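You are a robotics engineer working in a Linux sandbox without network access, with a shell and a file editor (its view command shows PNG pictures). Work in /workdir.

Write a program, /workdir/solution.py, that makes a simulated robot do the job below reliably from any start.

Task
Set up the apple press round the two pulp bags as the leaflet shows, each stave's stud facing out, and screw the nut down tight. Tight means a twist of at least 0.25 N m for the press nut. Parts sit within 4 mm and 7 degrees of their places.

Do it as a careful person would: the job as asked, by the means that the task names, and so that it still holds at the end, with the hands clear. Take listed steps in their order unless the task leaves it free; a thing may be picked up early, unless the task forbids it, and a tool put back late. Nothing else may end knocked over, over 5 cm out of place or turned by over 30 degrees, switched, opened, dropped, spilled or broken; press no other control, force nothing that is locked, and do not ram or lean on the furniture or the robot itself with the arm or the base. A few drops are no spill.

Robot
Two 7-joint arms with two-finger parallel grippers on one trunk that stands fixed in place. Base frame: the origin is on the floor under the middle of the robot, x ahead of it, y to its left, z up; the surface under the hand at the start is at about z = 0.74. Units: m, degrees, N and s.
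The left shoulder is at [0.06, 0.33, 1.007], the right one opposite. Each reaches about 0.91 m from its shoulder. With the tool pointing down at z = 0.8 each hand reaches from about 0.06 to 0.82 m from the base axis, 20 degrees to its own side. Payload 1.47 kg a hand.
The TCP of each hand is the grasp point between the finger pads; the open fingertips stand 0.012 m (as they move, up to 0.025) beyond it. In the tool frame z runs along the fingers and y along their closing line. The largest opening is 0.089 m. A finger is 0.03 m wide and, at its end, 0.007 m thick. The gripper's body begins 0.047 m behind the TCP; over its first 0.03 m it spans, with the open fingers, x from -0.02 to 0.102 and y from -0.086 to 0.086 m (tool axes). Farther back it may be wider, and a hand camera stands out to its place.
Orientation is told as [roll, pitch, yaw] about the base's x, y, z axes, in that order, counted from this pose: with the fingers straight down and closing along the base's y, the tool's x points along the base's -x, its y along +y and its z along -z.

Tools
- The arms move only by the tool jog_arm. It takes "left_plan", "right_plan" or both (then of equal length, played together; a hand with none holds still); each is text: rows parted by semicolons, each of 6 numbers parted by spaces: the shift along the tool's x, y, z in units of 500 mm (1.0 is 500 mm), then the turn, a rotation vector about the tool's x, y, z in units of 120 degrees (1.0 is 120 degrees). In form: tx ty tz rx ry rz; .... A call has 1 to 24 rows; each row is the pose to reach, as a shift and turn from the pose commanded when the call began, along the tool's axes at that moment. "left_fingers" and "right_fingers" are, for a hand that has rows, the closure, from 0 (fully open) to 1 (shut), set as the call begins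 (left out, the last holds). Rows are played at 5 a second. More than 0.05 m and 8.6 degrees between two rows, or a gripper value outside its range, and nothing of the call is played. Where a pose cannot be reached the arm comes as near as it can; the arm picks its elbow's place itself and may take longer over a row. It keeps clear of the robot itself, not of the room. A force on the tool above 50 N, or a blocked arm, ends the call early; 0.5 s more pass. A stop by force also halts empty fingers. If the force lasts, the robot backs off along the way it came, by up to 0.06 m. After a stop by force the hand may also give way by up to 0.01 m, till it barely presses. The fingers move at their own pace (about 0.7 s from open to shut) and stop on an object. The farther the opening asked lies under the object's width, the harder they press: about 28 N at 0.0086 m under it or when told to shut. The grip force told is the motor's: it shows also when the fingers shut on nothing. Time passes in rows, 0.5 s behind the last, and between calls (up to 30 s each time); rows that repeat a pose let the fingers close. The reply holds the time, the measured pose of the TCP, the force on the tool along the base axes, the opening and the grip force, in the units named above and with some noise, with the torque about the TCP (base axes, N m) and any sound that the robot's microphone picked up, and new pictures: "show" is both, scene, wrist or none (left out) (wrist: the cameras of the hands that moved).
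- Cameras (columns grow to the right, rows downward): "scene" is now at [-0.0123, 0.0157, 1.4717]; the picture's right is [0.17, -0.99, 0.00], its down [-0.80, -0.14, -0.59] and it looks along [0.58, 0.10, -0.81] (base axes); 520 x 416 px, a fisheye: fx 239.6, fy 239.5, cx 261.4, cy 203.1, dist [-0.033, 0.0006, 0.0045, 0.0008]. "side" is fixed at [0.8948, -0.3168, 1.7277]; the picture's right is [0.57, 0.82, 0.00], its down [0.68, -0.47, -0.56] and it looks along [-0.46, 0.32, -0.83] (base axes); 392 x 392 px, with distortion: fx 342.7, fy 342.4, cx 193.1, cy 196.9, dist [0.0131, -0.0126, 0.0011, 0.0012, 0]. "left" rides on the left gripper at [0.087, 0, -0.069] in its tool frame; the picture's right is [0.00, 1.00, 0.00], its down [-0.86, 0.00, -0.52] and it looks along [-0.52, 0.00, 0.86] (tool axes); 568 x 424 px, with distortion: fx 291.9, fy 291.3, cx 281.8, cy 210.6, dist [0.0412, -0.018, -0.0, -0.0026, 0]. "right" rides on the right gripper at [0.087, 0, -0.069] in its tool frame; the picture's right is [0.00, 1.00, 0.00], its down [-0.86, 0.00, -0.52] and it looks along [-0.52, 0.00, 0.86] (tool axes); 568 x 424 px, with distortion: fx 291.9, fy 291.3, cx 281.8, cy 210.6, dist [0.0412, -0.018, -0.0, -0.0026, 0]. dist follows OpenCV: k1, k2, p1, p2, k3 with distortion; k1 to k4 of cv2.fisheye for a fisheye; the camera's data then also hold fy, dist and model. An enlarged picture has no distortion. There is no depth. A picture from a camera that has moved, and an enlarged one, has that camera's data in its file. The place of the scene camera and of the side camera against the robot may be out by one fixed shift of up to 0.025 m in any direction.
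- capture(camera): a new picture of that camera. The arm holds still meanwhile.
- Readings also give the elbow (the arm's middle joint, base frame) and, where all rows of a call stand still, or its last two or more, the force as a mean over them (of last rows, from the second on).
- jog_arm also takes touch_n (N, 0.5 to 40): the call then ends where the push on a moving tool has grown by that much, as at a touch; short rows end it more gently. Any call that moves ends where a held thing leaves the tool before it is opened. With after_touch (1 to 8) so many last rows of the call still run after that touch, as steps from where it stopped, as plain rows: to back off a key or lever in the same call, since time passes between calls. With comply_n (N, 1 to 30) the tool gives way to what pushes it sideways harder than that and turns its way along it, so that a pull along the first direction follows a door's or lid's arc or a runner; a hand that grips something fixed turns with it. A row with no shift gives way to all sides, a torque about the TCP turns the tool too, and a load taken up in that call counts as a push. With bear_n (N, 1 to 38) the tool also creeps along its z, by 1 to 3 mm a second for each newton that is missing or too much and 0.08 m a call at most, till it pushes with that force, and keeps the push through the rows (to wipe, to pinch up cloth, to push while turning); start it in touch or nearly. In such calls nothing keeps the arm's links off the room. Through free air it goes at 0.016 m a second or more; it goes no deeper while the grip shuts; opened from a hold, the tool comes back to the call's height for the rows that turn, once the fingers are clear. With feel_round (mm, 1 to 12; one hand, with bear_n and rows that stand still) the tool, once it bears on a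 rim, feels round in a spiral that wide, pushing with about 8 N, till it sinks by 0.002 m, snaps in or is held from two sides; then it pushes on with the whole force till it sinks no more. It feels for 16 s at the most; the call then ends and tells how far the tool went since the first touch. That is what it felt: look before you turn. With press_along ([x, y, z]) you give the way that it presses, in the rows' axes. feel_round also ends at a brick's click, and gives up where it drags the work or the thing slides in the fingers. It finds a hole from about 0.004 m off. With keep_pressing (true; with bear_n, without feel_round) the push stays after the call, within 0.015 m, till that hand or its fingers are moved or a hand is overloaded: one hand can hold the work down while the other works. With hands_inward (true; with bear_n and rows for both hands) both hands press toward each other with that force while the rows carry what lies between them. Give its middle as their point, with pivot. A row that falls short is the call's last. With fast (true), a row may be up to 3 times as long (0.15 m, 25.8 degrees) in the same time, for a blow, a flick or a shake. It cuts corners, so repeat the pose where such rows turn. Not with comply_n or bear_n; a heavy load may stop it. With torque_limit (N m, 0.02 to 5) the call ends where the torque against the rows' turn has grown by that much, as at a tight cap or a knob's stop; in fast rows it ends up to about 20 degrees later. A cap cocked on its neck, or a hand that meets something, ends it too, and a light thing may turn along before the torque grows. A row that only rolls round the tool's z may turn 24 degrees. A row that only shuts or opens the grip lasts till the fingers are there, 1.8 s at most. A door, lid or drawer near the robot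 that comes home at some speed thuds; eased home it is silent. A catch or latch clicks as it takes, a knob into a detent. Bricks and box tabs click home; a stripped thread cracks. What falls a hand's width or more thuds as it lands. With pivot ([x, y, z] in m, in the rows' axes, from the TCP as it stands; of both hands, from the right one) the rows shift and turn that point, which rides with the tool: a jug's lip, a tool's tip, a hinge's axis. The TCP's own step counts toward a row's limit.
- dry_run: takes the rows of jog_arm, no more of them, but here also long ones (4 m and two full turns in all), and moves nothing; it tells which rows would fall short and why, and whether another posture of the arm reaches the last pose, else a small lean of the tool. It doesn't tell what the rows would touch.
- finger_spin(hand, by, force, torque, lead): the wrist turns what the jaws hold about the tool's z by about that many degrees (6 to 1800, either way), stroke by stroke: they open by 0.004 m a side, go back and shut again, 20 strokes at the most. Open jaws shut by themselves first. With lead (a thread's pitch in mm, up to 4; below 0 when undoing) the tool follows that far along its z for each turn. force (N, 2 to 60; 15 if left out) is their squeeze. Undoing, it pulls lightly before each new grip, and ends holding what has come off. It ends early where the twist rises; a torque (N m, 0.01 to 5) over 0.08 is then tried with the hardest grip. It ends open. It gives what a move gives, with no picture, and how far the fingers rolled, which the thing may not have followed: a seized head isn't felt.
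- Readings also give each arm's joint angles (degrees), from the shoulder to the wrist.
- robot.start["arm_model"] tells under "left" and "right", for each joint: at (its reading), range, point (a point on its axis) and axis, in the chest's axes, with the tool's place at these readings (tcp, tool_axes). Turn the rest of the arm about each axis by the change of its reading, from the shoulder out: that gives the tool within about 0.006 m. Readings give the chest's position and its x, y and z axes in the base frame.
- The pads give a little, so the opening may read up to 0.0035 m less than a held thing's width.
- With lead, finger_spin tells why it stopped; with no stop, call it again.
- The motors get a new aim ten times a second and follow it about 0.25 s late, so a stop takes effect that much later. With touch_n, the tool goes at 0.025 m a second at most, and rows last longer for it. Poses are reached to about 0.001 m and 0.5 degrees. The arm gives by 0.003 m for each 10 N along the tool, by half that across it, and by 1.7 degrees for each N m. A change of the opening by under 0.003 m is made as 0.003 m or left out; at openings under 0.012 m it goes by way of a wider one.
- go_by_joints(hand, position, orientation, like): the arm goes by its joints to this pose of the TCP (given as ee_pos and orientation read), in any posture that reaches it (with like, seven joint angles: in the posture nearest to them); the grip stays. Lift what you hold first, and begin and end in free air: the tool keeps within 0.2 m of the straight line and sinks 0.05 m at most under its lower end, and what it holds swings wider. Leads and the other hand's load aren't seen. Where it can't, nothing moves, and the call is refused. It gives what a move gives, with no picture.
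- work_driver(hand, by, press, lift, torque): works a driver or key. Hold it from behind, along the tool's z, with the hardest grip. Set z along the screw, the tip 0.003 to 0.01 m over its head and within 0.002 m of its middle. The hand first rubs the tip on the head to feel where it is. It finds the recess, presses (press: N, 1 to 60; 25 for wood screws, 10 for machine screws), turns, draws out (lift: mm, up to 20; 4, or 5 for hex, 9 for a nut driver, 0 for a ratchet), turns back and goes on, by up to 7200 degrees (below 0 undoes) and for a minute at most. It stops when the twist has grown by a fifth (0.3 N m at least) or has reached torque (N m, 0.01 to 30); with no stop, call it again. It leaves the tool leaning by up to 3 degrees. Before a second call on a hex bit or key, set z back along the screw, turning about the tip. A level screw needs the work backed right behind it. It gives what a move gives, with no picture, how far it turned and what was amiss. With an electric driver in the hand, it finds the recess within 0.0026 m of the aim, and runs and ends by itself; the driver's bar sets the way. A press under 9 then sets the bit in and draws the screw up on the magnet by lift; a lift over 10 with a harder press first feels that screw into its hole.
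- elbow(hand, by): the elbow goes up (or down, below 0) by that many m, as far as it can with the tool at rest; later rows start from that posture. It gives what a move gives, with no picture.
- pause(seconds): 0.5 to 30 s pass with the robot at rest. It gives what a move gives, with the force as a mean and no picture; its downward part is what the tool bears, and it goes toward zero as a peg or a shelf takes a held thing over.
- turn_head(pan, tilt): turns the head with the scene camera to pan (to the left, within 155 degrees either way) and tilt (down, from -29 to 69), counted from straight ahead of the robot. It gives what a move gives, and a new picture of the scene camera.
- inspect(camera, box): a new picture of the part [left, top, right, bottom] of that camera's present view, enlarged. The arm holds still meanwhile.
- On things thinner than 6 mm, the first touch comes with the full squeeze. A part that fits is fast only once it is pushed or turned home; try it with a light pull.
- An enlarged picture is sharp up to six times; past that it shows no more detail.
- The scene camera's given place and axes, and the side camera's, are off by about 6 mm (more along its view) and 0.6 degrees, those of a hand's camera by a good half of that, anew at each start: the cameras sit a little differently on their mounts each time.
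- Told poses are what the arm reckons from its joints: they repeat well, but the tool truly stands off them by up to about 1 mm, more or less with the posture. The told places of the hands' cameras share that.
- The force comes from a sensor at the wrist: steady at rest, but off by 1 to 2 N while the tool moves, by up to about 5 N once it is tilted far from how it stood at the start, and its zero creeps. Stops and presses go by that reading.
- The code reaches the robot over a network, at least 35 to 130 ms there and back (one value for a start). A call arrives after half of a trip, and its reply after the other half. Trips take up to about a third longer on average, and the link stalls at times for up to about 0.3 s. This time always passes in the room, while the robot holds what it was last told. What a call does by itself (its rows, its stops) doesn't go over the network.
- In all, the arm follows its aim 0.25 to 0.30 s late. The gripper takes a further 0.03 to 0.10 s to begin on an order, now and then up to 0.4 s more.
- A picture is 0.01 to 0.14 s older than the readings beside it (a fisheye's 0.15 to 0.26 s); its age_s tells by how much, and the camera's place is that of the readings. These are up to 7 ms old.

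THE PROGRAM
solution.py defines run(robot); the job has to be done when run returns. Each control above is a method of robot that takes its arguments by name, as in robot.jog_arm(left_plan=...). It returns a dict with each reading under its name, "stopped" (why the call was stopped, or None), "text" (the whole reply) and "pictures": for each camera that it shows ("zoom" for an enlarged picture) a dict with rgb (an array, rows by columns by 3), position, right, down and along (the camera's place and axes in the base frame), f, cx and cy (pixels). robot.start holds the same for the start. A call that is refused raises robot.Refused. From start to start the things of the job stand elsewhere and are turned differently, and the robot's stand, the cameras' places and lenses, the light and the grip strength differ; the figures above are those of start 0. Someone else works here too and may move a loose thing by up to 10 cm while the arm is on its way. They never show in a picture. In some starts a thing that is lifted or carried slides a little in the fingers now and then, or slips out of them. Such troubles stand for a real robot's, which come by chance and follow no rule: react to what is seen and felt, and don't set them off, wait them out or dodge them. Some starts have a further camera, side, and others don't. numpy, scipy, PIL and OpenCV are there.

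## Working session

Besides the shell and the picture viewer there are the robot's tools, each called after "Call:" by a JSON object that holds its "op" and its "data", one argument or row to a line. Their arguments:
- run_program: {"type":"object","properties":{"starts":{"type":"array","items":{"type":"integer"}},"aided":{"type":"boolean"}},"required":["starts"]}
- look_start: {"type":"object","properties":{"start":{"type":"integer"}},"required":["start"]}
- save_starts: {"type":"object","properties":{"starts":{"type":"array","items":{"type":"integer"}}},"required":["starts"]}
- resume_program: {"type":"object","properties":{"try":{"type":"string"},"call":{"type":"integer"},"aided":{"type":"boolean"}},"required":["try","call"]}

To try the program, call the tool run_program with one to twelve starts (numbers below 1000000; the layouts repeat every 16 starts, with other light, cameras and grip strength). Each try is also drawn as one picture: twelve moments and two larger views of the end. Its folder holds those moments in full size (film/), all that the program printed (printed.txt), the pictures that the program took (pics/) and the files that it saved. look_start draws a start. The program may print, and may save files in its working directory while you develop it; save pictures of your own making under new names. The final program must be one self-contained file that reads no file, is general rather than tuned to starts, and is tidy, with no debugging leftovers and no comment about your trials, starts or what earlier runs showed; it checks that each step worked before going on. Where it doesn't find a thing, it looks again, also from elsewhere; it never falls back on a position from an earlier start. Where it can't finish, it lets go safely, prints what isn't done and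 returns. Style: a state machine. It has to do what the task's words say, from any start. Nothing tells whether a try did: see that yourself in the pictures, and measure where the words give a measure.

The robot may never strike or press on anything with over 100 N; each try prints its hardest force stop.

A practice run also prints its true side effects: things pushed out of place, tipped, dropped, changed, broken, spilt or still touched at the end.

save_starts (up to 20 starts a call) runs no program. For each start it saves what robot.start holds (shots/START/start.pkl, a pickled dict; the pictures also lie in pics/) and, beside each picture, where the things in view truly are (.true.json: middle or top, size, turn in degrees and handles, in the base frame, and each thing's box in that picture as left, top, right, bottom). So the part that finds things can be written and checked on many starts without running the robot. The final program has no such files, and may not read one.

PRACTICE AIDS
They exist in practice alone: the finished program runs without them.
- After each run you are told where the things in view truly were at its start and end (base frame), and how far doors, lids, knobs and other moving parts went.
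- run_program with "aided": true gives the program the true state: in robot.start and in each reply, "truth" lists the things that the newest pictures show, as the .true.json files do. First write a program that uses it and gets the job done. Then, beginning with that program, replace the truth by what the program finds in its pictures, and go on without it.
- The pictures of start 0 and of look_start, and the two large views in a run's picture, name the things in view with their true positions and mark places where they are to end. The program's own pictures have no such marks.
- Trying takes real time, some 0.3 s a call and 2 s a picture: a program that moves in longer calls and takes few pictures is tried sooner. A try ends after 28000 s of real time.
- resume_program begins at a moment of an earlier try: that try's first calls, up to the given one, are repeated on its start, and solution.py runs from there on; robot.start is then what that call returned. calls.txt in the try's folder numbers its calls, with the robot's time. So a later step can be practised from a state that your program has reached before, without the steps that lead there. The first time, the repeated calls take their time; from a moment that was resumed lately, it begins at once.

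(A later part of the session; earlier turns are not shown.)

```bash
cd /workdir && cat src/g_arms.py
```

```text
# ---------------------------------------------------------------- the arms

DOWN = pose(np.diag([-1.0, 1.0, -1.0]))
DETOURS = sorted(itertools.product((0, -0.1, -0.2, 0.1), (0, -0.12, 0.12), (0.0, 0.06, 0.14, 0.24)), key=np.linalg.norm)
SIDEWAYS = level(circle(1, 8), 0)
SLIDES = list(itertools.product(np.array([0, 5, 10]) * MM, (0, 4, -4, 8, -8, 13, -13, 20, -20, 29, -29)))
PADS = shift(0, 0, 15 * MM)
FREE, CRUISE = 25 * MM, TABLE + 0.09
EASY_REACH, FULL_REACH = 0.63, 0.645
GIVE = np.array([0, 0, 0.3 * MM, np.radians(1.7), np.radians(1.7), 0])


class NoWay(Setback):
    """An arm can't go where it is wanted, though it has touched nothing."""


class Chain:
    """An arm's kinematics, worked out for many postures at once (radians)."""

    STIFFNESS = np.array([0.1, 0.1, 1, 0, 0.3, 0, 0.05])

    def __init__(self, start, side):
        model = start['arm_model'][side]
        chest = pose(np.transpose(start['chest axes']), start['chest position'])
        self.tool = chest @ pose(np.transpose(model['tool_axes']), model['tcp'])
        self.at, (self.low, self.high) = np.radians(model['at']), np.radians(model['range']).T
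        self.points = np.vstack([place(chest, model['point']), self.tool[:3, 3]])
        self.axes = unit(np.array(model['axis']) @ chest[:3, :3].T)
        self.crosses = np.array([np.cross(np.eye(3), axis) for axis in self.axes])

    def forward(self, q):
        """The tool's poses, and a point on each joint's axis with that axis."""
        angle = (q - self.at)[..., None, None]
        turns = np.eye(3) + np.sin(angle) * self.crosses + (1 - np.cos(angle)) * (self.crosses @ self.crosses)
        tools = np.tile(shift(self.points[0]), (len(q), 1, 1))
        points, axes = np.empty((2, len(q), 7, 3))
        R, p = tools[:, :3, :3], tools[:, :3, 3]
        for j in range(7):
            points[:, j], axes[:, j] = p, R @ self.axes[j]
            R = R @ turns[:, j]
            p = p + R @ (self.points[j + 1] - self.points[j])
        tools[:, :3, :3], tools[:, :3, 3] = R @ self.tool[:3, :3], p
        return tools, points, axes

    def crowding(self, q):
        """How far each joint is inside the margin at its range's ends, with its sign."""
        return np.maximum(0, q - self.high + 0.45) - np.maximum(0, self.low + 0.45 - q)

    def strain(self, q):
        return (self.STIFFNESS * q ** 2 + 20 * self.crowding(q) ** 2).sum(-1)

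    def solve(self, goals, q, steps=30, easily=True):
        """Postures near q for the goals, and whether they reach them; easily means with the wrist near and high."""
        for step in range(steps):
            tools, points, axes = self.forward(q)
            spin = Rotation.from_matrix(goals[:, :3, :3] @ tools[:, :3, :3].transpose(0, 2, 1)).as_rotvec()
            miss = np.hstack([goals[:, :3, 3] - tools[:, :3, 3], 0.3 * spin])
            rates = np.concatenate([np.cross(axes, tools[:, None, :3, 3] - points), 0.3 * axes], 2)
            late = step >= steps - 6
            ease = (0 if late else -0.3) * (self.STIFFNESS * q + 5 * self.crowding(q))
            square = rates.transpose(0, 2, 1) @ rates + (1e-5 if late else 1e-3) * np.eye(6)
            wanted = miss - np.einsum('nj,njk->nk', ease, rates)
            change = ease + (rates @ np.linalg.solve(square, wanted[..., None]))[..., 0]
            q = q + change / np.maximum(1, abs(change).max(1, keepdims=True) / 0.4)
            q = np.clip(q, self.low + 0.05, self.high - 0.05)
        span = np.linalg.norm(points[:, 5] - points[:, 1], axis=1)
        within = (span < EASY_REACH) & (points[:, 5, 2] > tools[:, 2, 3]) if easily else span < FULL_REACH
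        return q, within & (np.linalg.norm(miss, axis=1) < MM)

    def postures(self, goals, near):
        """For each goal the best posture and its cost, which is infinite where it is out of reach."""
        goals = np.array(goals).reshape(-1, 4, 4)
        wrist = goals[:, :3, 3] - 0.2 * goals[:, :3, 2] - self.points[0]
        seeds = np.tile([[0, 0, 0, 1.7, 0, 1.4, roll] for roll in (-2.0, 0, 2.0)] + [near], (len(goals), 1, 1))
        seeds[:, :3, 0] = self.axes[0, 2] * np.arctan2(wrist[:, 1:2], wrist[:, :1])
        q, reached = self.solve(np.repeat(goals, 4, 0), seeds.reshape(-1, 7))
        cost = np.where(reached, self.strain(q) + 0.15 * abs(q - near).max(1), np.inf).reshape(-1, 4)
        return q.reshape(-1, 4, 7)[np.arange(len(goals)), cost.argmin(1)], cost.min(1)

    def bones(self, q):
        """Points along the middle of the arm from the shoulder to the wrist."""
        points = self.forward(q)[1][:, [1, 3, 4, 6]]
        share = np.linspace(0, 1, 6)[:, None, None, None]
        return np.concatenate(points[:, :-1] * (1 - share) + points[:, 1:] * share, axis=1)


def line(start, goal, step=0.04, angle=7.5):
    """Poses in even steps on the straight way to the goal."""
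    x = untwist(inverse(start) @ goal)
    count = int(max(np.linalg.norm(x[:3]) / step, np.degrees(np.linalg.norm(x[3:])) / angle)) + 1
    return [start @ twist(x * k / count) for k in range(1, count + 1)]


def paced(poses, step=0.045, angle=8.0):
    """Rows along a path that start and end gently."""
    lengths = [max(d / step, a / angle) for d, a in map(apart, poses, poses[1:])]
    marks = np.concatenate([[0], np.cumsum(lengths)])
    rows, done, pace = [], 0.0, 0.0
    while done < marks[-1] - 1e-9:
        pace = min(1.0, pace + 0.4, max(0.08, 0.6 * (marks[-1] - done)))
        done = min(done + pace, marks[-1])
        k = min(np.searchsorted(marks, done) - 1, len(lengths) - 1)
        rows.append(poses[k] @ twist(untwist(inverse(poses[k]) @ poses[k + 1]) * (done - marks[k]) / lengths[k]))
    return rows + [poses[-1]]


def finely(poses, step=0.006):
    return [poses[0], *joined(*[line(a, b, step, 3) for a, b in zip(poses, poses[1:])])]


class Mover:
    """A gripper at some opening with what it carries, and the things that both have to keep off."""

    def __init__(self, opening, things, load=()):
        self.things, self.moving = things, [(gripper(whole_mm(opening)), np.eye(4)), *load]

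    def room(self, tool, within, floor=TABLE):
        """The least room all round at a pose of the tool, up to `within`."""
        for solids, hold in self.moving:
            T = tool @ hold
            within = gap(solids, T, self.things, min(within, place(T, solids.corners)[:, 2].min() - floor))
        return within

    def is_free(self, tool):
        """Whether a pose is in free air, where the arm may move fast and by its joints."""
        return self.room(tool, FREE, CRUISE) >= FREE

    def is_clear(self, path, margin, growth=0.2, floor=TABLE):
        """Whether a path keeps the margin, or gains on the room at its ends where that is less."""
        ends = [(T[:3, 3], self.room(T, margin, floor)) for T in (path[0], path[-1])]
        for k in sorted(range(len(path)), key=lambda k: (k % 4 != 1, k)):
            need = min(margin, *(room - MM + growth * np.linalg.norm(path[k][:3, 3] - at) for at, room in ends))
            if self.room(path[k], margin, floor) < need:
                return False
        return True

    def ways_out(self, T):
        """Ways from a pose into free air, the plainest first: straight up, or first some other way."""
        if self.is_free(T):
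            yield [T]
        aslant = [unit(Z + aside * way) for aside in (0.35, 1, 8) for way in SIDEWAYS]
        for growth, ways in ((0.15, [Z, -T[:3, 2]]), (0, [Z, -T[:3, 2]]), (0.15, aslant), (0, aslant)):
            for way in ways:
                if not self.is_clear([*finely([T, shift(way * 0.024) @ T], 0.004), T], 0.003, growth):
                    continue
                for distance in (0,) if way is Z else (0.03, 0.05, 0.08):
                    bend = shift(way * distance) @ T
                    out = next(filter(self.is_free, (raised(bend, h) for h in np.arange(0, 0.23, 0.015))), None)
                    if out is not None and self.is_clear(finely([T, bend, out]), 0.003, growth):
                        yield [T, out] if way is Z else [T, bend, out]
                        break


class Arm:
    """One arm with its gripper and camera. It plans its ways round what the bench knows of."""

    def __init__(self, robot, side, bench):
        self.robot, self.side, self.bench = robot, side, bench
        self.sign = 1 if side == 'left' else -1
        self.other = self.held = self.hold = self.width = None
        self.read(robot.start)
        self.chain, self.camera = Chain(robot.start, side), Camera(robot.start['pictures'][side], self.tool)
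        self.home = self.camera.aimed((0.36, self.sign * 0.52, 1.17), (0.40, self.sign * 0.48, TABLE), 180)

    def read(self, reply):
        def reading(name):
            return np.array(reply[f'{self.side}_{name}'], float)
        axes = Rotation.from_euler('xyz', reading('orientation'), degrees=True).as_matrix()
        self.tool = pose(axes, reading('ee_pos')) @ DOWN
        self.joints = np.radians(reading('joint angles'))
        self.opening, self.force, self.moment = float(reading('opening')), reading('contact_force'), reading('moment')
        if self.held:
            self.held.pose = self.tool @ self.hold

    def take(self, part, width):
        self.held, self.hold, self.width = part, inverse(self.tool) @ part.pose, width

    def grips(self, width):
        return width - 4.5 * MM < self.opening < width + 3.5 * MM

    def call(self, control, **arguments):
        try:
            reply = getattr(self.robot, control)(**arguments)
        except self.robot.Refused as refusal:
            raise NoWay(f'{control} was refused: {refusal}') from refusal
        self.read(reply)
        self.other.read(reply)
        for arm in (self, self.other):
            if arm.held and arm.opening < 4 * MM:
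                lost, arm.held = arm.held, None
                self.bench.parts.remove(lost)
                raise Setback(f'the {lost.kind.name} left the {arm.side} hand')
        return reply

    def play(self, rows, opening=None, **options):
        """Plays poses as rows; tells why they were stopped, if they were."""
        if opening is not None:
            options[f'{self.side}_fingers'] = float(np.clip(1 - opening / FULL_OPENING, 0, 1))
        base = self.tool
        for first in range(0, len(rows), 24):
            steps = [untwist(inverse(base) @ row) / np.repeat([0.5, np.radians(120)], 3)
                     for row in rows[first:first + 24]]
            options[f'{self.side}_plan'] = ';'.join(' '.join(f'{v:.6f}' for v in step) for step in steps)
            stopped = self.call('jog_arm', **options)['stopped']
            if stopped:
                return stopped
            base = rows[first + len(steps) - 1]
        return None

    def move(self, *goals, speed=0.2, **options):
        """Moves on straight lines through the goals, in free air."""
        if stopped := self.play(paced([self.tool, *goals], speed / 5), **options):
            raise Setback(f'the {self.side} arm was stopped ({stopped})')
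        if apart(self.tool, goals[-1])[0] > 6 * MM:
            raise NoWay(f'the {self.side} arm fell short')

    def feel(self, goal, force, step=5 * MM, via=()):
        """Moves slowly towards the goal; tells whether it touched something on the way."""
        legs = itertools.pairwise([self.tool, *via, goal])
        return bool(self.play(joined(*[line(a, b, step, 2) for a, b in legs]), touch_n=force))

    def fingers(self, opening):
        self.play([self.tool], opening)

    def picture(self, target=None, radius=None):
        """A picture of everything in sight, or an enlarged one of a ball round the target."""
        if target is None:
            taken = self.robot.capture(camera=self.side)['pictures'][self.side]
        else:
            window = self.camera.window(self.tool, target, radius)
            taken = self.robot.inspect(camera=self.side, box=window)['pictures']['zoom']
        return View(taken, self.camera, self.tool, self.opening)

    @property
    def body(self):
        return gripper(whole_mm(self.opening)), self.tool

    def mover(self, opening=None):
        things = self.bench.bodies(self.held) + [self.other.body]
        load = [(self.held.shape, self.hold)] if self.held else []
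        return Mover(self.opening if opening is None else opening, things, load)

    def link_room(self, postures, other_posture):
        """The links' room to spare from the things on the bench and, if its posture is given, the other arm."""
        bones = self.chain.bones(postures).reshape(-1, 3)
        rooms = [solids.nearest(place(inverse(T), bones), 0.08) - 0.08
                 for solids, T in self.bench.bodies(self.held, self.other.held)]
        if other_posture is not None:
            tools = self.chain.forward(postures)[0]
            hands = np.vstack([tools[:, :3, 3] - 0.08 * tools[:, :3, 2], bones])
            rooms.append(np.linalg.norm(hands[:, None] - self.other.chain.bones(other_posture[None])[0], axis=2).min() - 0.15)
        return min([bones[:, 2].min() - CRUISE, *rooms])

    def links_are_free(self, posture, other_posture=None):
        return self.link_room(posture[None], other_posture) >= 0

    def trace(self, poses, posture, easily=False):
        """The posture in which the arm ends if it follows the poses from the given one; None if it can't."""
        for T in poses:
            (posture,), (reached,) = self.chain.solve(T[None], posture[None], 6, easily)
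            if not reached:
                return None
        return posture

    def way_out(self, mover, T, posture, easily=True):
        """The first of a mover's ways out that the arm can follow, with its last posture."""
        for way in itertools.islice(mover.ways_out(T), 24):
            if (last := self.trace(way[1:], posture, easily)) is not None:
                return way, last
        return None

    def can_swing(self, mover, first, last):
        """Whether the even way between two postures is clear, and within the bounds that go_by_joints keeps."""
        postures = np.linspace(first, last, int(abs(last - first).max() / 0.05) + 2)
        path, points, _ = self.chain.forward(postures)
        ends, wrist = path[[0, -1], :3, 3], points[:, 5, 2]
        off_line = np.linalg.norm(path[:, :3, 3] - np.linspace(*ends, len(path)), axis=1).max()
        if off_line > 0.19 or path[:, 2, 3].min() < ends[:, 2].min() - 0.045:
            return False
        if wrist.min() < min(ends[:, 2].min(), wrist[0]) - 0.015:
            return False
        least = min(0, *(self.link_room(end[None], self.other.joints) for end in (first, last))) - 3 * MM
        return (self.link_room(postures, self.other.joints) > max(least, -0.04)
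                and mover.is_clear(path, FREE - 2 * MM, 0, CRUISE))

    def route(self, goal, posture):
        """Legs to the goal: a pose each, with a posture where the arm is to go by its joints."""
        mover = self.mover()
        if mover.room(goal, MM) < MM or self.link_room(posture[None], self.other.joints) < -0.02:
            return None
        if abs(posture - self.joints).max() < 0.3 and apart(self.tool, goal)[0] < 0.1:
            if mover.is_clear(finely([self.tool, goal]), 0.012):
                return [(goal, None)]
        leave, arrive = (self.way_out(mover, *end, easily=False) for end in ((self.tool, self.joints), (goal, posture)))
        if not leave or not arrive:
            return None
        vias = self.vias(mover, leave[1], arrive[1])
        if vias is None:
            return None
        way_out, way_in = ([(T, None) for T in way] for way in (leave[0][1:], arrive[0][-2::-1]))
        return [*way_out, *vias, (arrive[0][-1], arrive[1]), *way_in]

    def vias(self, mover, first, last):
        """Up to two poses, with their postures, by way of which the arm can swing between two postures."""
        if self.can_swing(mover, first, last):
            return []
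        halfway = np.linspace(first, last, 9)[[4, 2, 6, 0, 8]]
        vias = np.array([shift(by) @ T for by in DETOURS for T in self.chain.forward(halfway)[0]])
        postures, reached = self.chain.solve(vias, np.tile(halfway, (len(DETOURS), 1)), 10)
        starts, ends = [], []
        for via in zip(vias[reached], postures[reached]):
            if mover.room(via[0], 0.04, CRUISE) >= 0.04 and self.links_are_free(via[1], self.other.joints):
                from_first, to_last = self.can_swing(mover, first, via[1]), self.can_swing(mover, via[1], last)
                if from_first and to_last:
                    return [via]
                starts += [via] if from_first else []
                ends += [via] if to_last else []
        for one, two in itertools.product(starts[::len(starts) // 6 + 1], ends[::len(ends) // 6 + 1]):
            if self.can_swing(mover, one[1], two[1]):
                return [one, two]
        return None

    def swing(self, goal, posture):
        """Goes evenly by the joints to a posture; where the robot refuses that, by rows along the same way."""
        angles = Rotation.from_matrix((goal @ DOWN)[:3, :3]).as_euler('xyz', degrees=True)
        try:
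            stopped = self.call('go_by_joints', hand=self.side, position=goal[:3, 3].tolist(),
                                orientation=angles.tolist(), like=np.degrees(posture).tolist())['stopped']
        except NoWay:
            self.move(*self.chain.forward(np.linspace(self.joints, posture, 30)[1:-1])[0], goal)
        else:
            if stopped:
                raise Setback(f'the {self.side} arm was stopped ({stopped})')

    def is_at(self, goal):
        distance, angle = apart(self.tool, goal)
        return distance < 2 * MM and angle < 1

    def follow(self, legs):
        for goal, posture in legs:
            if posture is not None:
                self.swing(goal, posture)
            elif not self.is_at(goal):
                self.move(goal, speed=0.12)

    def travel(self, goals, costs=0.0, postures=None):
        """Goes to the easiest of the goals that it can get to, and returns its index."""
        if postures is None:
            postures, strains = self.chain.postures(goals, self.joints)
            costs = costs + strains
        costs = costs + np.zeros(len(goals))
        for k in np.argsort(costs)[:min(10, np.isfinite(costs).sum())]:
            with contextlib.suppress(NoWay):
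                if postures[k] is not None and (legs := self.route(goals[k], postures[k])):
                    self.follow(legs)
                    return k
        raise NoWay(f'the {self.side} arm has no clear way')

    def leave(self):
        """Gets out into free air; by feel, upwards and towards the shoulder, where the known things leave no way."""
        with contextlib.suppress(NoWay):
            if found := self.way_out(self.mover(), self.tool, self.joints, easily=False):
                self.follow([(T, None) for T in found[0]])
                return
        inwards = unit(self.chain.points[1] - self.tool[:3, 3])
        if self.feel(raised(self.tool, 0.05), 12) or self.feel(shift(0.05 * (inwards + Z)) @ self.tool, 12):
            raise Setback(f'the {self.side} hand is caught')

    def ease_in(self, way, opening):
        """Follows a way, by feel where the room gets scarce; tells how far short of its end it stopped."""
        mover, path = self.mover(opening), finely([self.tool, *way], 0.005)
        near = next((k for k, T in enumerate(path) if mover.room(T, 0.012) < 0.012), len(path) - 1)
        if near > 6:
            self.move(*path[1:near], opening=opening)
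        elif abs(self.opening - opening) > 3 * MM:
            self.fingers(opening)
        self.play(path[near * (near > 6):], touch_n=6)
        return apart(self.tool, way[-1])[0]

    def wrench(self, goal):
        """Makes a small move, and reads the force and the moment at rest."""
        self.play([goal] * 4)
        return np.concatenate([self.force, self.moment])

    def settle(self, seat, weight):
        """Lowers the load in small steps on to the very middle of its seat, letting it turn, till that bears it."""
        for _ in range(8):
            hanging = self.wrench(raised(seat, 2.5 * MM) @ inverse(self.hold))
            if np.linalg.norm((self.held.pose - seat)[:2, 3]) < 0.5 * MM:
                break
        unloaded = hanging + weight * np.concatenate([Z, np.cross(seat[:3, 3] - self.tool[:3, 3], Z)])
        step, touched = np.array([0, 0, -MM, 0, 0, 0]), False
        for _ in range(20):
            load = self.wrench(self.tool @ twist((step.reshape(2, 3) @ self.tool[:3, :3]).ravel())) - unloaded
            note('    settle', (self.held.pose - seat)[:3, 3] / MM, load, _truth(self))
            touched = touched or load[2] > -0.8 * weight
            if self.held.pose[2, 3] < seat[2, 3] - 3 * MM:
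                break
            if abs(load[2]) < 0.3 * weight and np.linalg.norm(load[3:5]) < 0.025 * weight:
                return True
            if touched:
                step = GIVE * load
        return False

    def grip(self, part, width):
        """Shuts the fingers on a part, which leaves the other hand if that has it."""
        opening = self.opening
        self.fingers(0)
        if not self.grips(width):
            self.fingers(opening)
            raise Setback(f'the {self.side} hand missed the {part.kind.name}')
        self.other.held = None
        self.take(part, width)

    def release(self, opening):
        self.held = None
        self.fingers(opening)

    def measure_load(self, *views):
        """Fits how the held part sits in the fingers, in which it may have slid or turned."""
        part, closing = self.held, abs(self.hold[1, :3])
        allowed = spread(*4 - 3.2 * closing, *1.5 + 7 * closing)
        blockers = self.bench.bodies(part) + [self.body] * (views[-1].camera is not self.camera)

        def fitted(sunk, turned_by):
            guess = raised(self.tool, -sunk) @ PADS @ turn(Y, turned_by) @ inverse(PADS) @ self.hold
            return Fit(part.shape, guess, views, allowed, blockers=blockers, play=0.15)
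        fit = fitted(0, 0)
        if fit.quality < part.kind.sure + 0.2:
            fit = max([fit, *itertools.starmap(fitted, SLIDES)], key=lambda other: other.quality + 0.08 * (other is fit))
        if fit.quality < part.kind.sure - 0.1:
            raise Setback(f'the {part.kind.name} cannot be made out in the {self.side} hand')
        part.pose = fit.pose
        self.take(part, self.width)
        return fit

    @property
    def is_home(self):
        return apart(self.tool, self.home)[0] < 0.11

    def go_home(self):
        if not self.is_home:
            self.travel([self.home, raised(self.home, 0.08), shift(0.1, 0, 0) @ self.home], np.arange(3))

    def ready_to_look(self):
        self.other.go_home()
        if self.opening < FULL_OPENING - 3 * MM:
            self.leave()
            if self.mover(FULL_OPENING).room(self.tool, 5 * MM) < 5 * MM:
                self.go_home()
            self.fingers(FULL_OPENING)

    def aim(self, eye, target, yaw):
        """Brings the camera to a point, turned by about yaw; tells whether it could get there."""
        asides = np.array([0, 30, -30, 60, -60, 120, -120, 180])
        try:
            self.travel([self.camera.aimed(eye, target, yaw + aside) for aside in asides], abs(asides) / 20)
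        except NoWay:
            return False
        return True

    def look(self, target, sights, distance, costs=0.0):
        """Turns the camera to a target along any of the lines of sight, which point away from it."""
        eyes = [target + distance * unit(sight) for sight in sights]
        goals = [self.camera.aimed(eye, target, yaw) for eye in eyes for yaw in range(0, 360, 30)]
        mover = self.mover()
        blocked = [0 if mover.is_free(goal) else np.inf for goal in goals]
        return self.travel(goals, np.repeat(costs + np.zeros(len(sights)), 12) + blocked) // 12
```

```bash
cd /workdir && cat src/h_plans.py
```

```text
# ---------------------------------------------------------------- planning

# Each plan names the arm and the part, and the pose and posture in which the tool is to act.
Pick = collections.namedtuple('Pick', 'arm part tool posture way opening grasp')
Drag = collections.namedtuple('Drag', 'arm part tool posture way opening by')
Placing = collections.namedtuple('Placing', 'arm part tool posture opening seat place')
HandOver = collections.namedtuple('HandOver', 'arm part tool posture grasp taker_posture')

PASSING_SLACK, STAND_OFF = 7 * MM, 0.06
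STROKE = [turn(Z, a) for a in range(0, 181, 20)]


def cheapest(options, work_out, enough=4):
    """The best cost and plan from options that each begin with what they cost at the least.

    `work_out` takes the rest of an option and gives what it adds to that cost with the plan, or None.
    """
    best = np.inf, None
    for cost, *option in sorted(options, key=lambda option: option[0]):
        if cost >= best[0] or not enough:
            break
        if found := work_out(*option):
            best, enough = min(best, (cost + found[0], found[1]), key=lambda pair: pair[0]), enough - 1
    return best


@contextlib.contextmanager
def supposing(part, T):
    """Takes a part to be elsewhere for a while."""
    before, part.pose = part.pose, T
    try:
        yield
    finally:
        part.pose = before


def points_down(tool, within):
    return -tool[2, 2] > np.cos(np.radians(within))


def finger_room(part, grasp, things):
    """The tool's pose and the opening with the most room for a grasp, and the cost of what they lack."""
    def room(short, slack):
        tool = backed(part.pose @ grasp.pose, short)
        if place(tool, fingers(whole_mm(grasp.width)).corners)[:, 2].min() < TABLE + 0.8 * MM:
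            return 0
        return min(Mover(grasp.width + 2 * by, things).room(tool, 4 * MM, 0) for by in (slack, 0))

    def work_out(short, slack):
        if (found := room(short, slack)) >= MM:
            return 0.25 * (4 - found / MM), (backed(part.pose @ grasp.pose, short), grasp.width + 2 * slack)
        return None
    slacks = part.kind.slack
    if room(grasp.short, slacks[-1]) < MM:
        return np.inf, None
    return cheapest([((0.08 * short + 0.2 * (slacks[0] - slack)) / MM, short, slack)
                     for short in np.unique(np.linspace(0, grasp.short, 4)) for slack in slacks], work_out)


def can_pass(tool, width, grasp):
    """Whether a hand can come to a grasp while the other holds the part at `tool`, and that one can then leave."""
    hands = [(raised(tool, 2), width + 2 * PASSING_SLACK), (raised(grasp.pose, 2), grasp.width + 2 * PASSING_SLACK)]
    return all(Mover(opening, [(gripper(whole_mm(other_opening)), U)]).room(backed(T, by), 0.007) >= 0.007
               for by in np.linspace(0, STAND_OFF, 4) for (T, opening), (U, other_opening) in (hands, hands[::-1]))


class Planner:
    """Finds ways to take, pass and put down parts. Each method gives a cost and a plan, or infinity and None."""

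    def __init__(self, bench, arms):
        self.bench, self.arms, self.failed = bench, arms, []

    def reaches(self, arm, tools):
        """For each pose of the tool a posture and its cost, which is higher where much the same has failed."""
        postures, costs = arm.chain.postures(tools, arm.joints)
        for T in self.failed:
            differences = abs(np.reshape(tools, (-1, 4, 4)) - T)
            costs += 1.5 * ((differences[:, :3, 3].max(1) < 0.012) & (differences[:, :3, :3].max((1, 2)) < 0.2))
        return zip(postures, costs)

    def approach(self, arm, part, grasp, posture):
        """Works out a pick by one grasp: the way in for the open hand, and a way out with the part."""
        things = self.bench.bodies(part)
        cost, found = finger_room(part, grasp, things)
        if not found or not arm.links_are_free(posture):
            return None
        tool, opening = found
        if part.seat is not None and arm.trace([tool @ turned for turned in STROKE], posture) is None:
            return None
        way_in = arm.way_out(Mover(opening, things + [part.body]), tool, posture)
        load = [] if part.seat is not None else [(part.shape, inverse(tool) @ part.pose)]
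        way_out = way_in and arm.way_out(Mover(grasp.width, things, load), tool, posture)
        if not way_out:
            return None
        cost += 0.2 * (len(way_in[0]) > 2) + 0.8 * (len(way_out[0]) > 2)
        return cost, Pick(arm, part, tool, way_in[1], way_in[0][::-1], opening, grasp)

    def pick(self, parts, seats):
        """Taking one of the parts for one of the seats, or with no seats to lay it aside."""
        @functools.cache
        def seating_cost(arm, grasp):
            only = parts[0] if len(parts) == 1 else None
            return self.seating(arm, parts[0].kind, inverse(grasp.pose), grasp.width, seats, only)[0]

        def onward_cost(arm, part, grasp):
            if grasp in part.kind.setting and seating_cost(arm, grasp) < np.inf:
                return seating_cost(arm, grasp)
            if part.kind is STAVES:
                for taking in STAVE_TOPS:
                    if can_pass(grasp.pose, grasp.width, taking) and seating_cost(arm.other, taking) < np.inf:
                        return 1.2
                if any(can_pass(grasp.pose, grasp.width, taking) for taking in STAVE_BOTTOMS):
                    return 3
            return 8

        def work_out(arm, part, grasp, posture):
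            found = self.approach(arm, part, grasp, posture)
            return found and (found[0] + (onward_cost(arm, part, grasp) if seats else 0), found[1])
        ways = [(part, grasp) for part in parts for grasp in part.kind.grasps if points_down(part.pose @ grasp.pose, 60)]
        tools, options = [part.pose @ grasp.pose for part, grasp in ways], []
        for arm in self.arms if ways else ():
            for (part, grasp), tool, (posture, cost) in zip(ways, tools, self.reaches(arm, tools)):
                cost += grasp.cost + 1 + tool[2, 2] - 8 * (part.middle[2] - TABLE) - 0.3 * arm.other.is_home
                options.append((cost, arm, part, grasp, posture))
        return cheapest(options, work_out, 8)

    def seating(self, arm, kind, hold, width, seats, part):
        """Putting a part that an arm holds so into one of the seats."""
        things = self.bench.bodies(part)

        def work_out(seat, T, tool, posture):
            slacks = [(min(Mover(width + 2 * by, things).room(tool, 3 * MM) for by in (slack, 0)), slack)
                      for slack in (5 * MM, 4 * MM, 3 * MM)]
            room, slack = max(slacks, key=lambda pair: pair[0] + 0.4 * pair[1])
            path = [tool @ turned for turned in (STROKE if kind is NUTS else STROKE[:1])]
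            if room < MM or not arm.links_are_free(posture) or arm.trace(path, posture) is None:
                return None
            over = tool @ hold @ shift(kind.entry) @ inverse(hold)
            way_in = arm.way_out(Mover(width, things, [(kind.shape, hold)]), over, posture)
            if not way_in or not arm.way_out(Mover(width + 2 * slack, things + [(kind.shape, tool @ hold)]), tool, posture):
                return None
            return 0.3 * (3 - room / MM), Placing(arm, part, tool, posture, width + 2 * slack, seat, T)
        strays = [stray.body for stray in self.bench.strays() if stray is not part]
        places = [(seat, T, raised(self.bench.press.pose @ T @ inverse(hold), kind.drop))
                  for seat in seats for T in kind.seats[seat] if gap(kind.shape, self.bench.press.pose @ T, strays, MM) > 0]
        places = [(seat, T, tool) for seat, T, tool in places if points_down(tool, 45)]
        found = self.reaches(arm, [tool for _, _, tool in places]) if places else ()
        return cheapest([(cost + 0.25 * seats.index(seat), seat, T, tool, posture)
                         for (seat, T, tool), (posture, cost) in zip(places, found)], work_out, 3)

    def meeting_spots(self, arm):
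        """Poses in the air beside the press for a part that has its top turned towards an arm."""
        middle = self.bench.press.pose[:3, 3]
        return [shift(middle + [-0.1, y, 0.21]) @ turn(Z, arm.sign * towards) @ turn(Y, lean) @ roll
                for y in (0.19, -0.19) for towards in (60, 90, 120) for lean in (0, 25, 50, 75) for roll in turns(30)]

    def hand_over(self, giver, seats):
        """Passing a stave so that the other hand has it by its top end or, failing that, by its bottom end."""
        part, taker, held_at = giver.held, giver.other, inverse(giver.hold)
        things = self.bench.bodies(part)
        tops = [(grasp.cost + self.seating(taker, STAVES, inverse(grasp.pose), grasp.width, seats, part)[0], grasp)
                for grasp in STAVE_TOPS if can_pass(held_at, giver.width, grasp)]
        takings = sorted([pair for pair in tops if pair[0] < np.inf], key=lambda pair: pair[0])[:6]
        end = np.eye(4) if takings else turn(X, 180)
        takings = takings or [(grasp.cost, grasp) for grasp in STAVE_BOTTOMS if can_pass(held_at, giver.width, grasp)][:8]
        if not takings:
            return np.inf, None
        spots = [T @ end for T in self.meeting_spots(taker)] + [part.pose]
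        gives = [(cost - 0.6 * giver.is_at(T @ held_at), T, posture)
                 for T, (posture, cost) in zip(spots, self.reaches(giver, [T @ held_at for T in spots]))]
        pairs = list(itertools.product(sorted(gives, key=lambda give: give[0])[:90], takings))
        takes = self.reaches(taker, [T @ grasp.pose for (_, T, _), (_, grasp) in pairs])

        def work_out(T, posture, grasp, taker_posture):
            for arm, tool, joints in ((giver, T @ held_at, posture), (taker, T @ grasp.pose, taker_posture)):
                if not all(Mover(0.05, things, [(STAVE, inverse(tool) @ T)]).is_free(backed(tool, by))
                           for by in (0, STAND_OFF)) or arm.trace([backed(tool, STAND_OFF)], joints) is None:
                    return None
            if giver.links_are_free(posture, taker_posture) and taker.links_are_free(taker_posture, posture):
                return 0, HandOver(giver, part, T @ held_at, posture, grasp, taker_posture)
            return None
        return cheapest([(give + taking + take, T, posture, grasp, taker_posture)
                         for ((give, T, posture), (taking, grasp)), (taker_posture, take) in zip(pairs, takes)], work_out)

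    def free_spots(self, part):
        """The roomiest spots on the bench among the things, each some way from the others."""
        spots = np.mgrid[-0.3:0.3:0.02, -0.6:0.6:0.02].reshape(2, -1).T + self.bench.press.pose[:2, 3]
        spots = spots[self.bench.spans(spots)]
        rooms = np.min([solids.distance(place(inverse(T), level(spots, TABLE + height)))
                        for solids, T in self.bench.bodies(part) for height in (0.005, 0.04)], 0)
        chosen = []
        for spot in spots[np.argsort(-rooms)]:
            if len(chosen) < 16 and all(np.linalg.norm(spot - other) > 0.05 for other in chosen):
                chosen.append(spot)
        return chosen

    def clearing(self, arm, seats):
        """Putting what an arm holds on a free spot from where it can go on to one of the seats."""
        part = arm.held
        things = self.bench.bodies(part)

        def work_out(T, tool, posture):
            opening = arm.width + 2 * part.kind.slack[0]
            room = Mover(opening, things, [(part.shape, arm.hold)]).room(tool, 0.03, 0)
            if room < 0.006 or Mover(opening, ()).room(tool, 0, TABLE - 0.006) < 0 or not arm.links_are_free(posture):
                return None
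            with supposing(part, T):
                onward = min(self.pick([part], seats)[0], 12) if seats else 0
            return 60 * (0.03 - room) + onward, Placing(arm, part, tool, posture, opening, None, T)
        places = [on_table(*spot, yaw) @ Rest(part.shape, 1, 1, stance).pose for spot in self.free_spots(part)
                  for stance in part.kind.stances for yaw in range(0, 360, 30)]
        places = [T for T in places if points_down(T @ inverse(arm.hold), 55)]
        tools = [T @ inverse(arm.hold) for T in places]
        found = self.reaches(arm, tools) if tools else ()
        return cheapest([(cost + 1 + tool[2, 2], T, tool, posture)
                         for T, tool, (posture, cost) in zip(places, tools, found)], work_out, 8)

    def drag(self, parts, seats):
        """Drawing one of the parts, with shut fingers on its top, to where it can be taken."""
        def work_out(arm, part, tool, posture):
            things = self.bench.bodies(part)
            way_in = Mover(0, things).room(tool, 4 * MM, 0) >= 4 * MM and arm.way_out(Mover(0, things), tool, posture)
            if not way_in or not arm.links_are_free(posture):
                return None
            mover = Mover(0, things, [(part.shape, inverse(tool) @ part.pose)])

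            def leads_on(by):
                if mover.is_clear([*finely([tool, shift(by) @ tool]), tool], 3 * MM, 0, 0):
                    with supposing(part, shift(by) @ part.pose):
                        cost = self.pick([part], seats)[0]
                    return cost < np.inf and (cost, Drag(arm, part, tool, way_in[1], way_in[0][::-1], 0, by))
                return None
            ways = [way * length for way in level(circle(1, 16, heading(tool)), 0) for length in (0.02, 0.035, 0.05)]
            best = cheapest([(10 * np.linalg.norm(by) - 40 * mover.room(shift(by) @ tool, 0.025, 0), by)
                             for by in ways if self.bench.spans((part.middle + by)[:2]) or by[:2] @ (
                                 self.bench.press.pose[:2, 3] - part.middle[:2]) > 0], leads_on, 2)
            return best[1] and best
        tops = [(part, grasp, next(T for T in (raised(part.pose @ grasp.pose, h) for h in np.arange(0, 0.2, 0.002))
                                   if Mover(0, [part.body]).room(T, MM, 0) >= MM))
                for part in parts for grasp in part.kind.grasps
                if points_down(part.pose @ grasp.pose, 12) and np.ptp(place(part.pose, part.shape.corners)[:, 2]) < 0.045]
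        return cheapest([(cost + grasp.cost, arm, part, tool, posture) for arm in (self.arms if tops else ())
                         for (part, grasp, tool), (posture, cost) in zip(tops, self.reaches(arm, [T for *_, T in tops]))],
                        work_out, 2)
```

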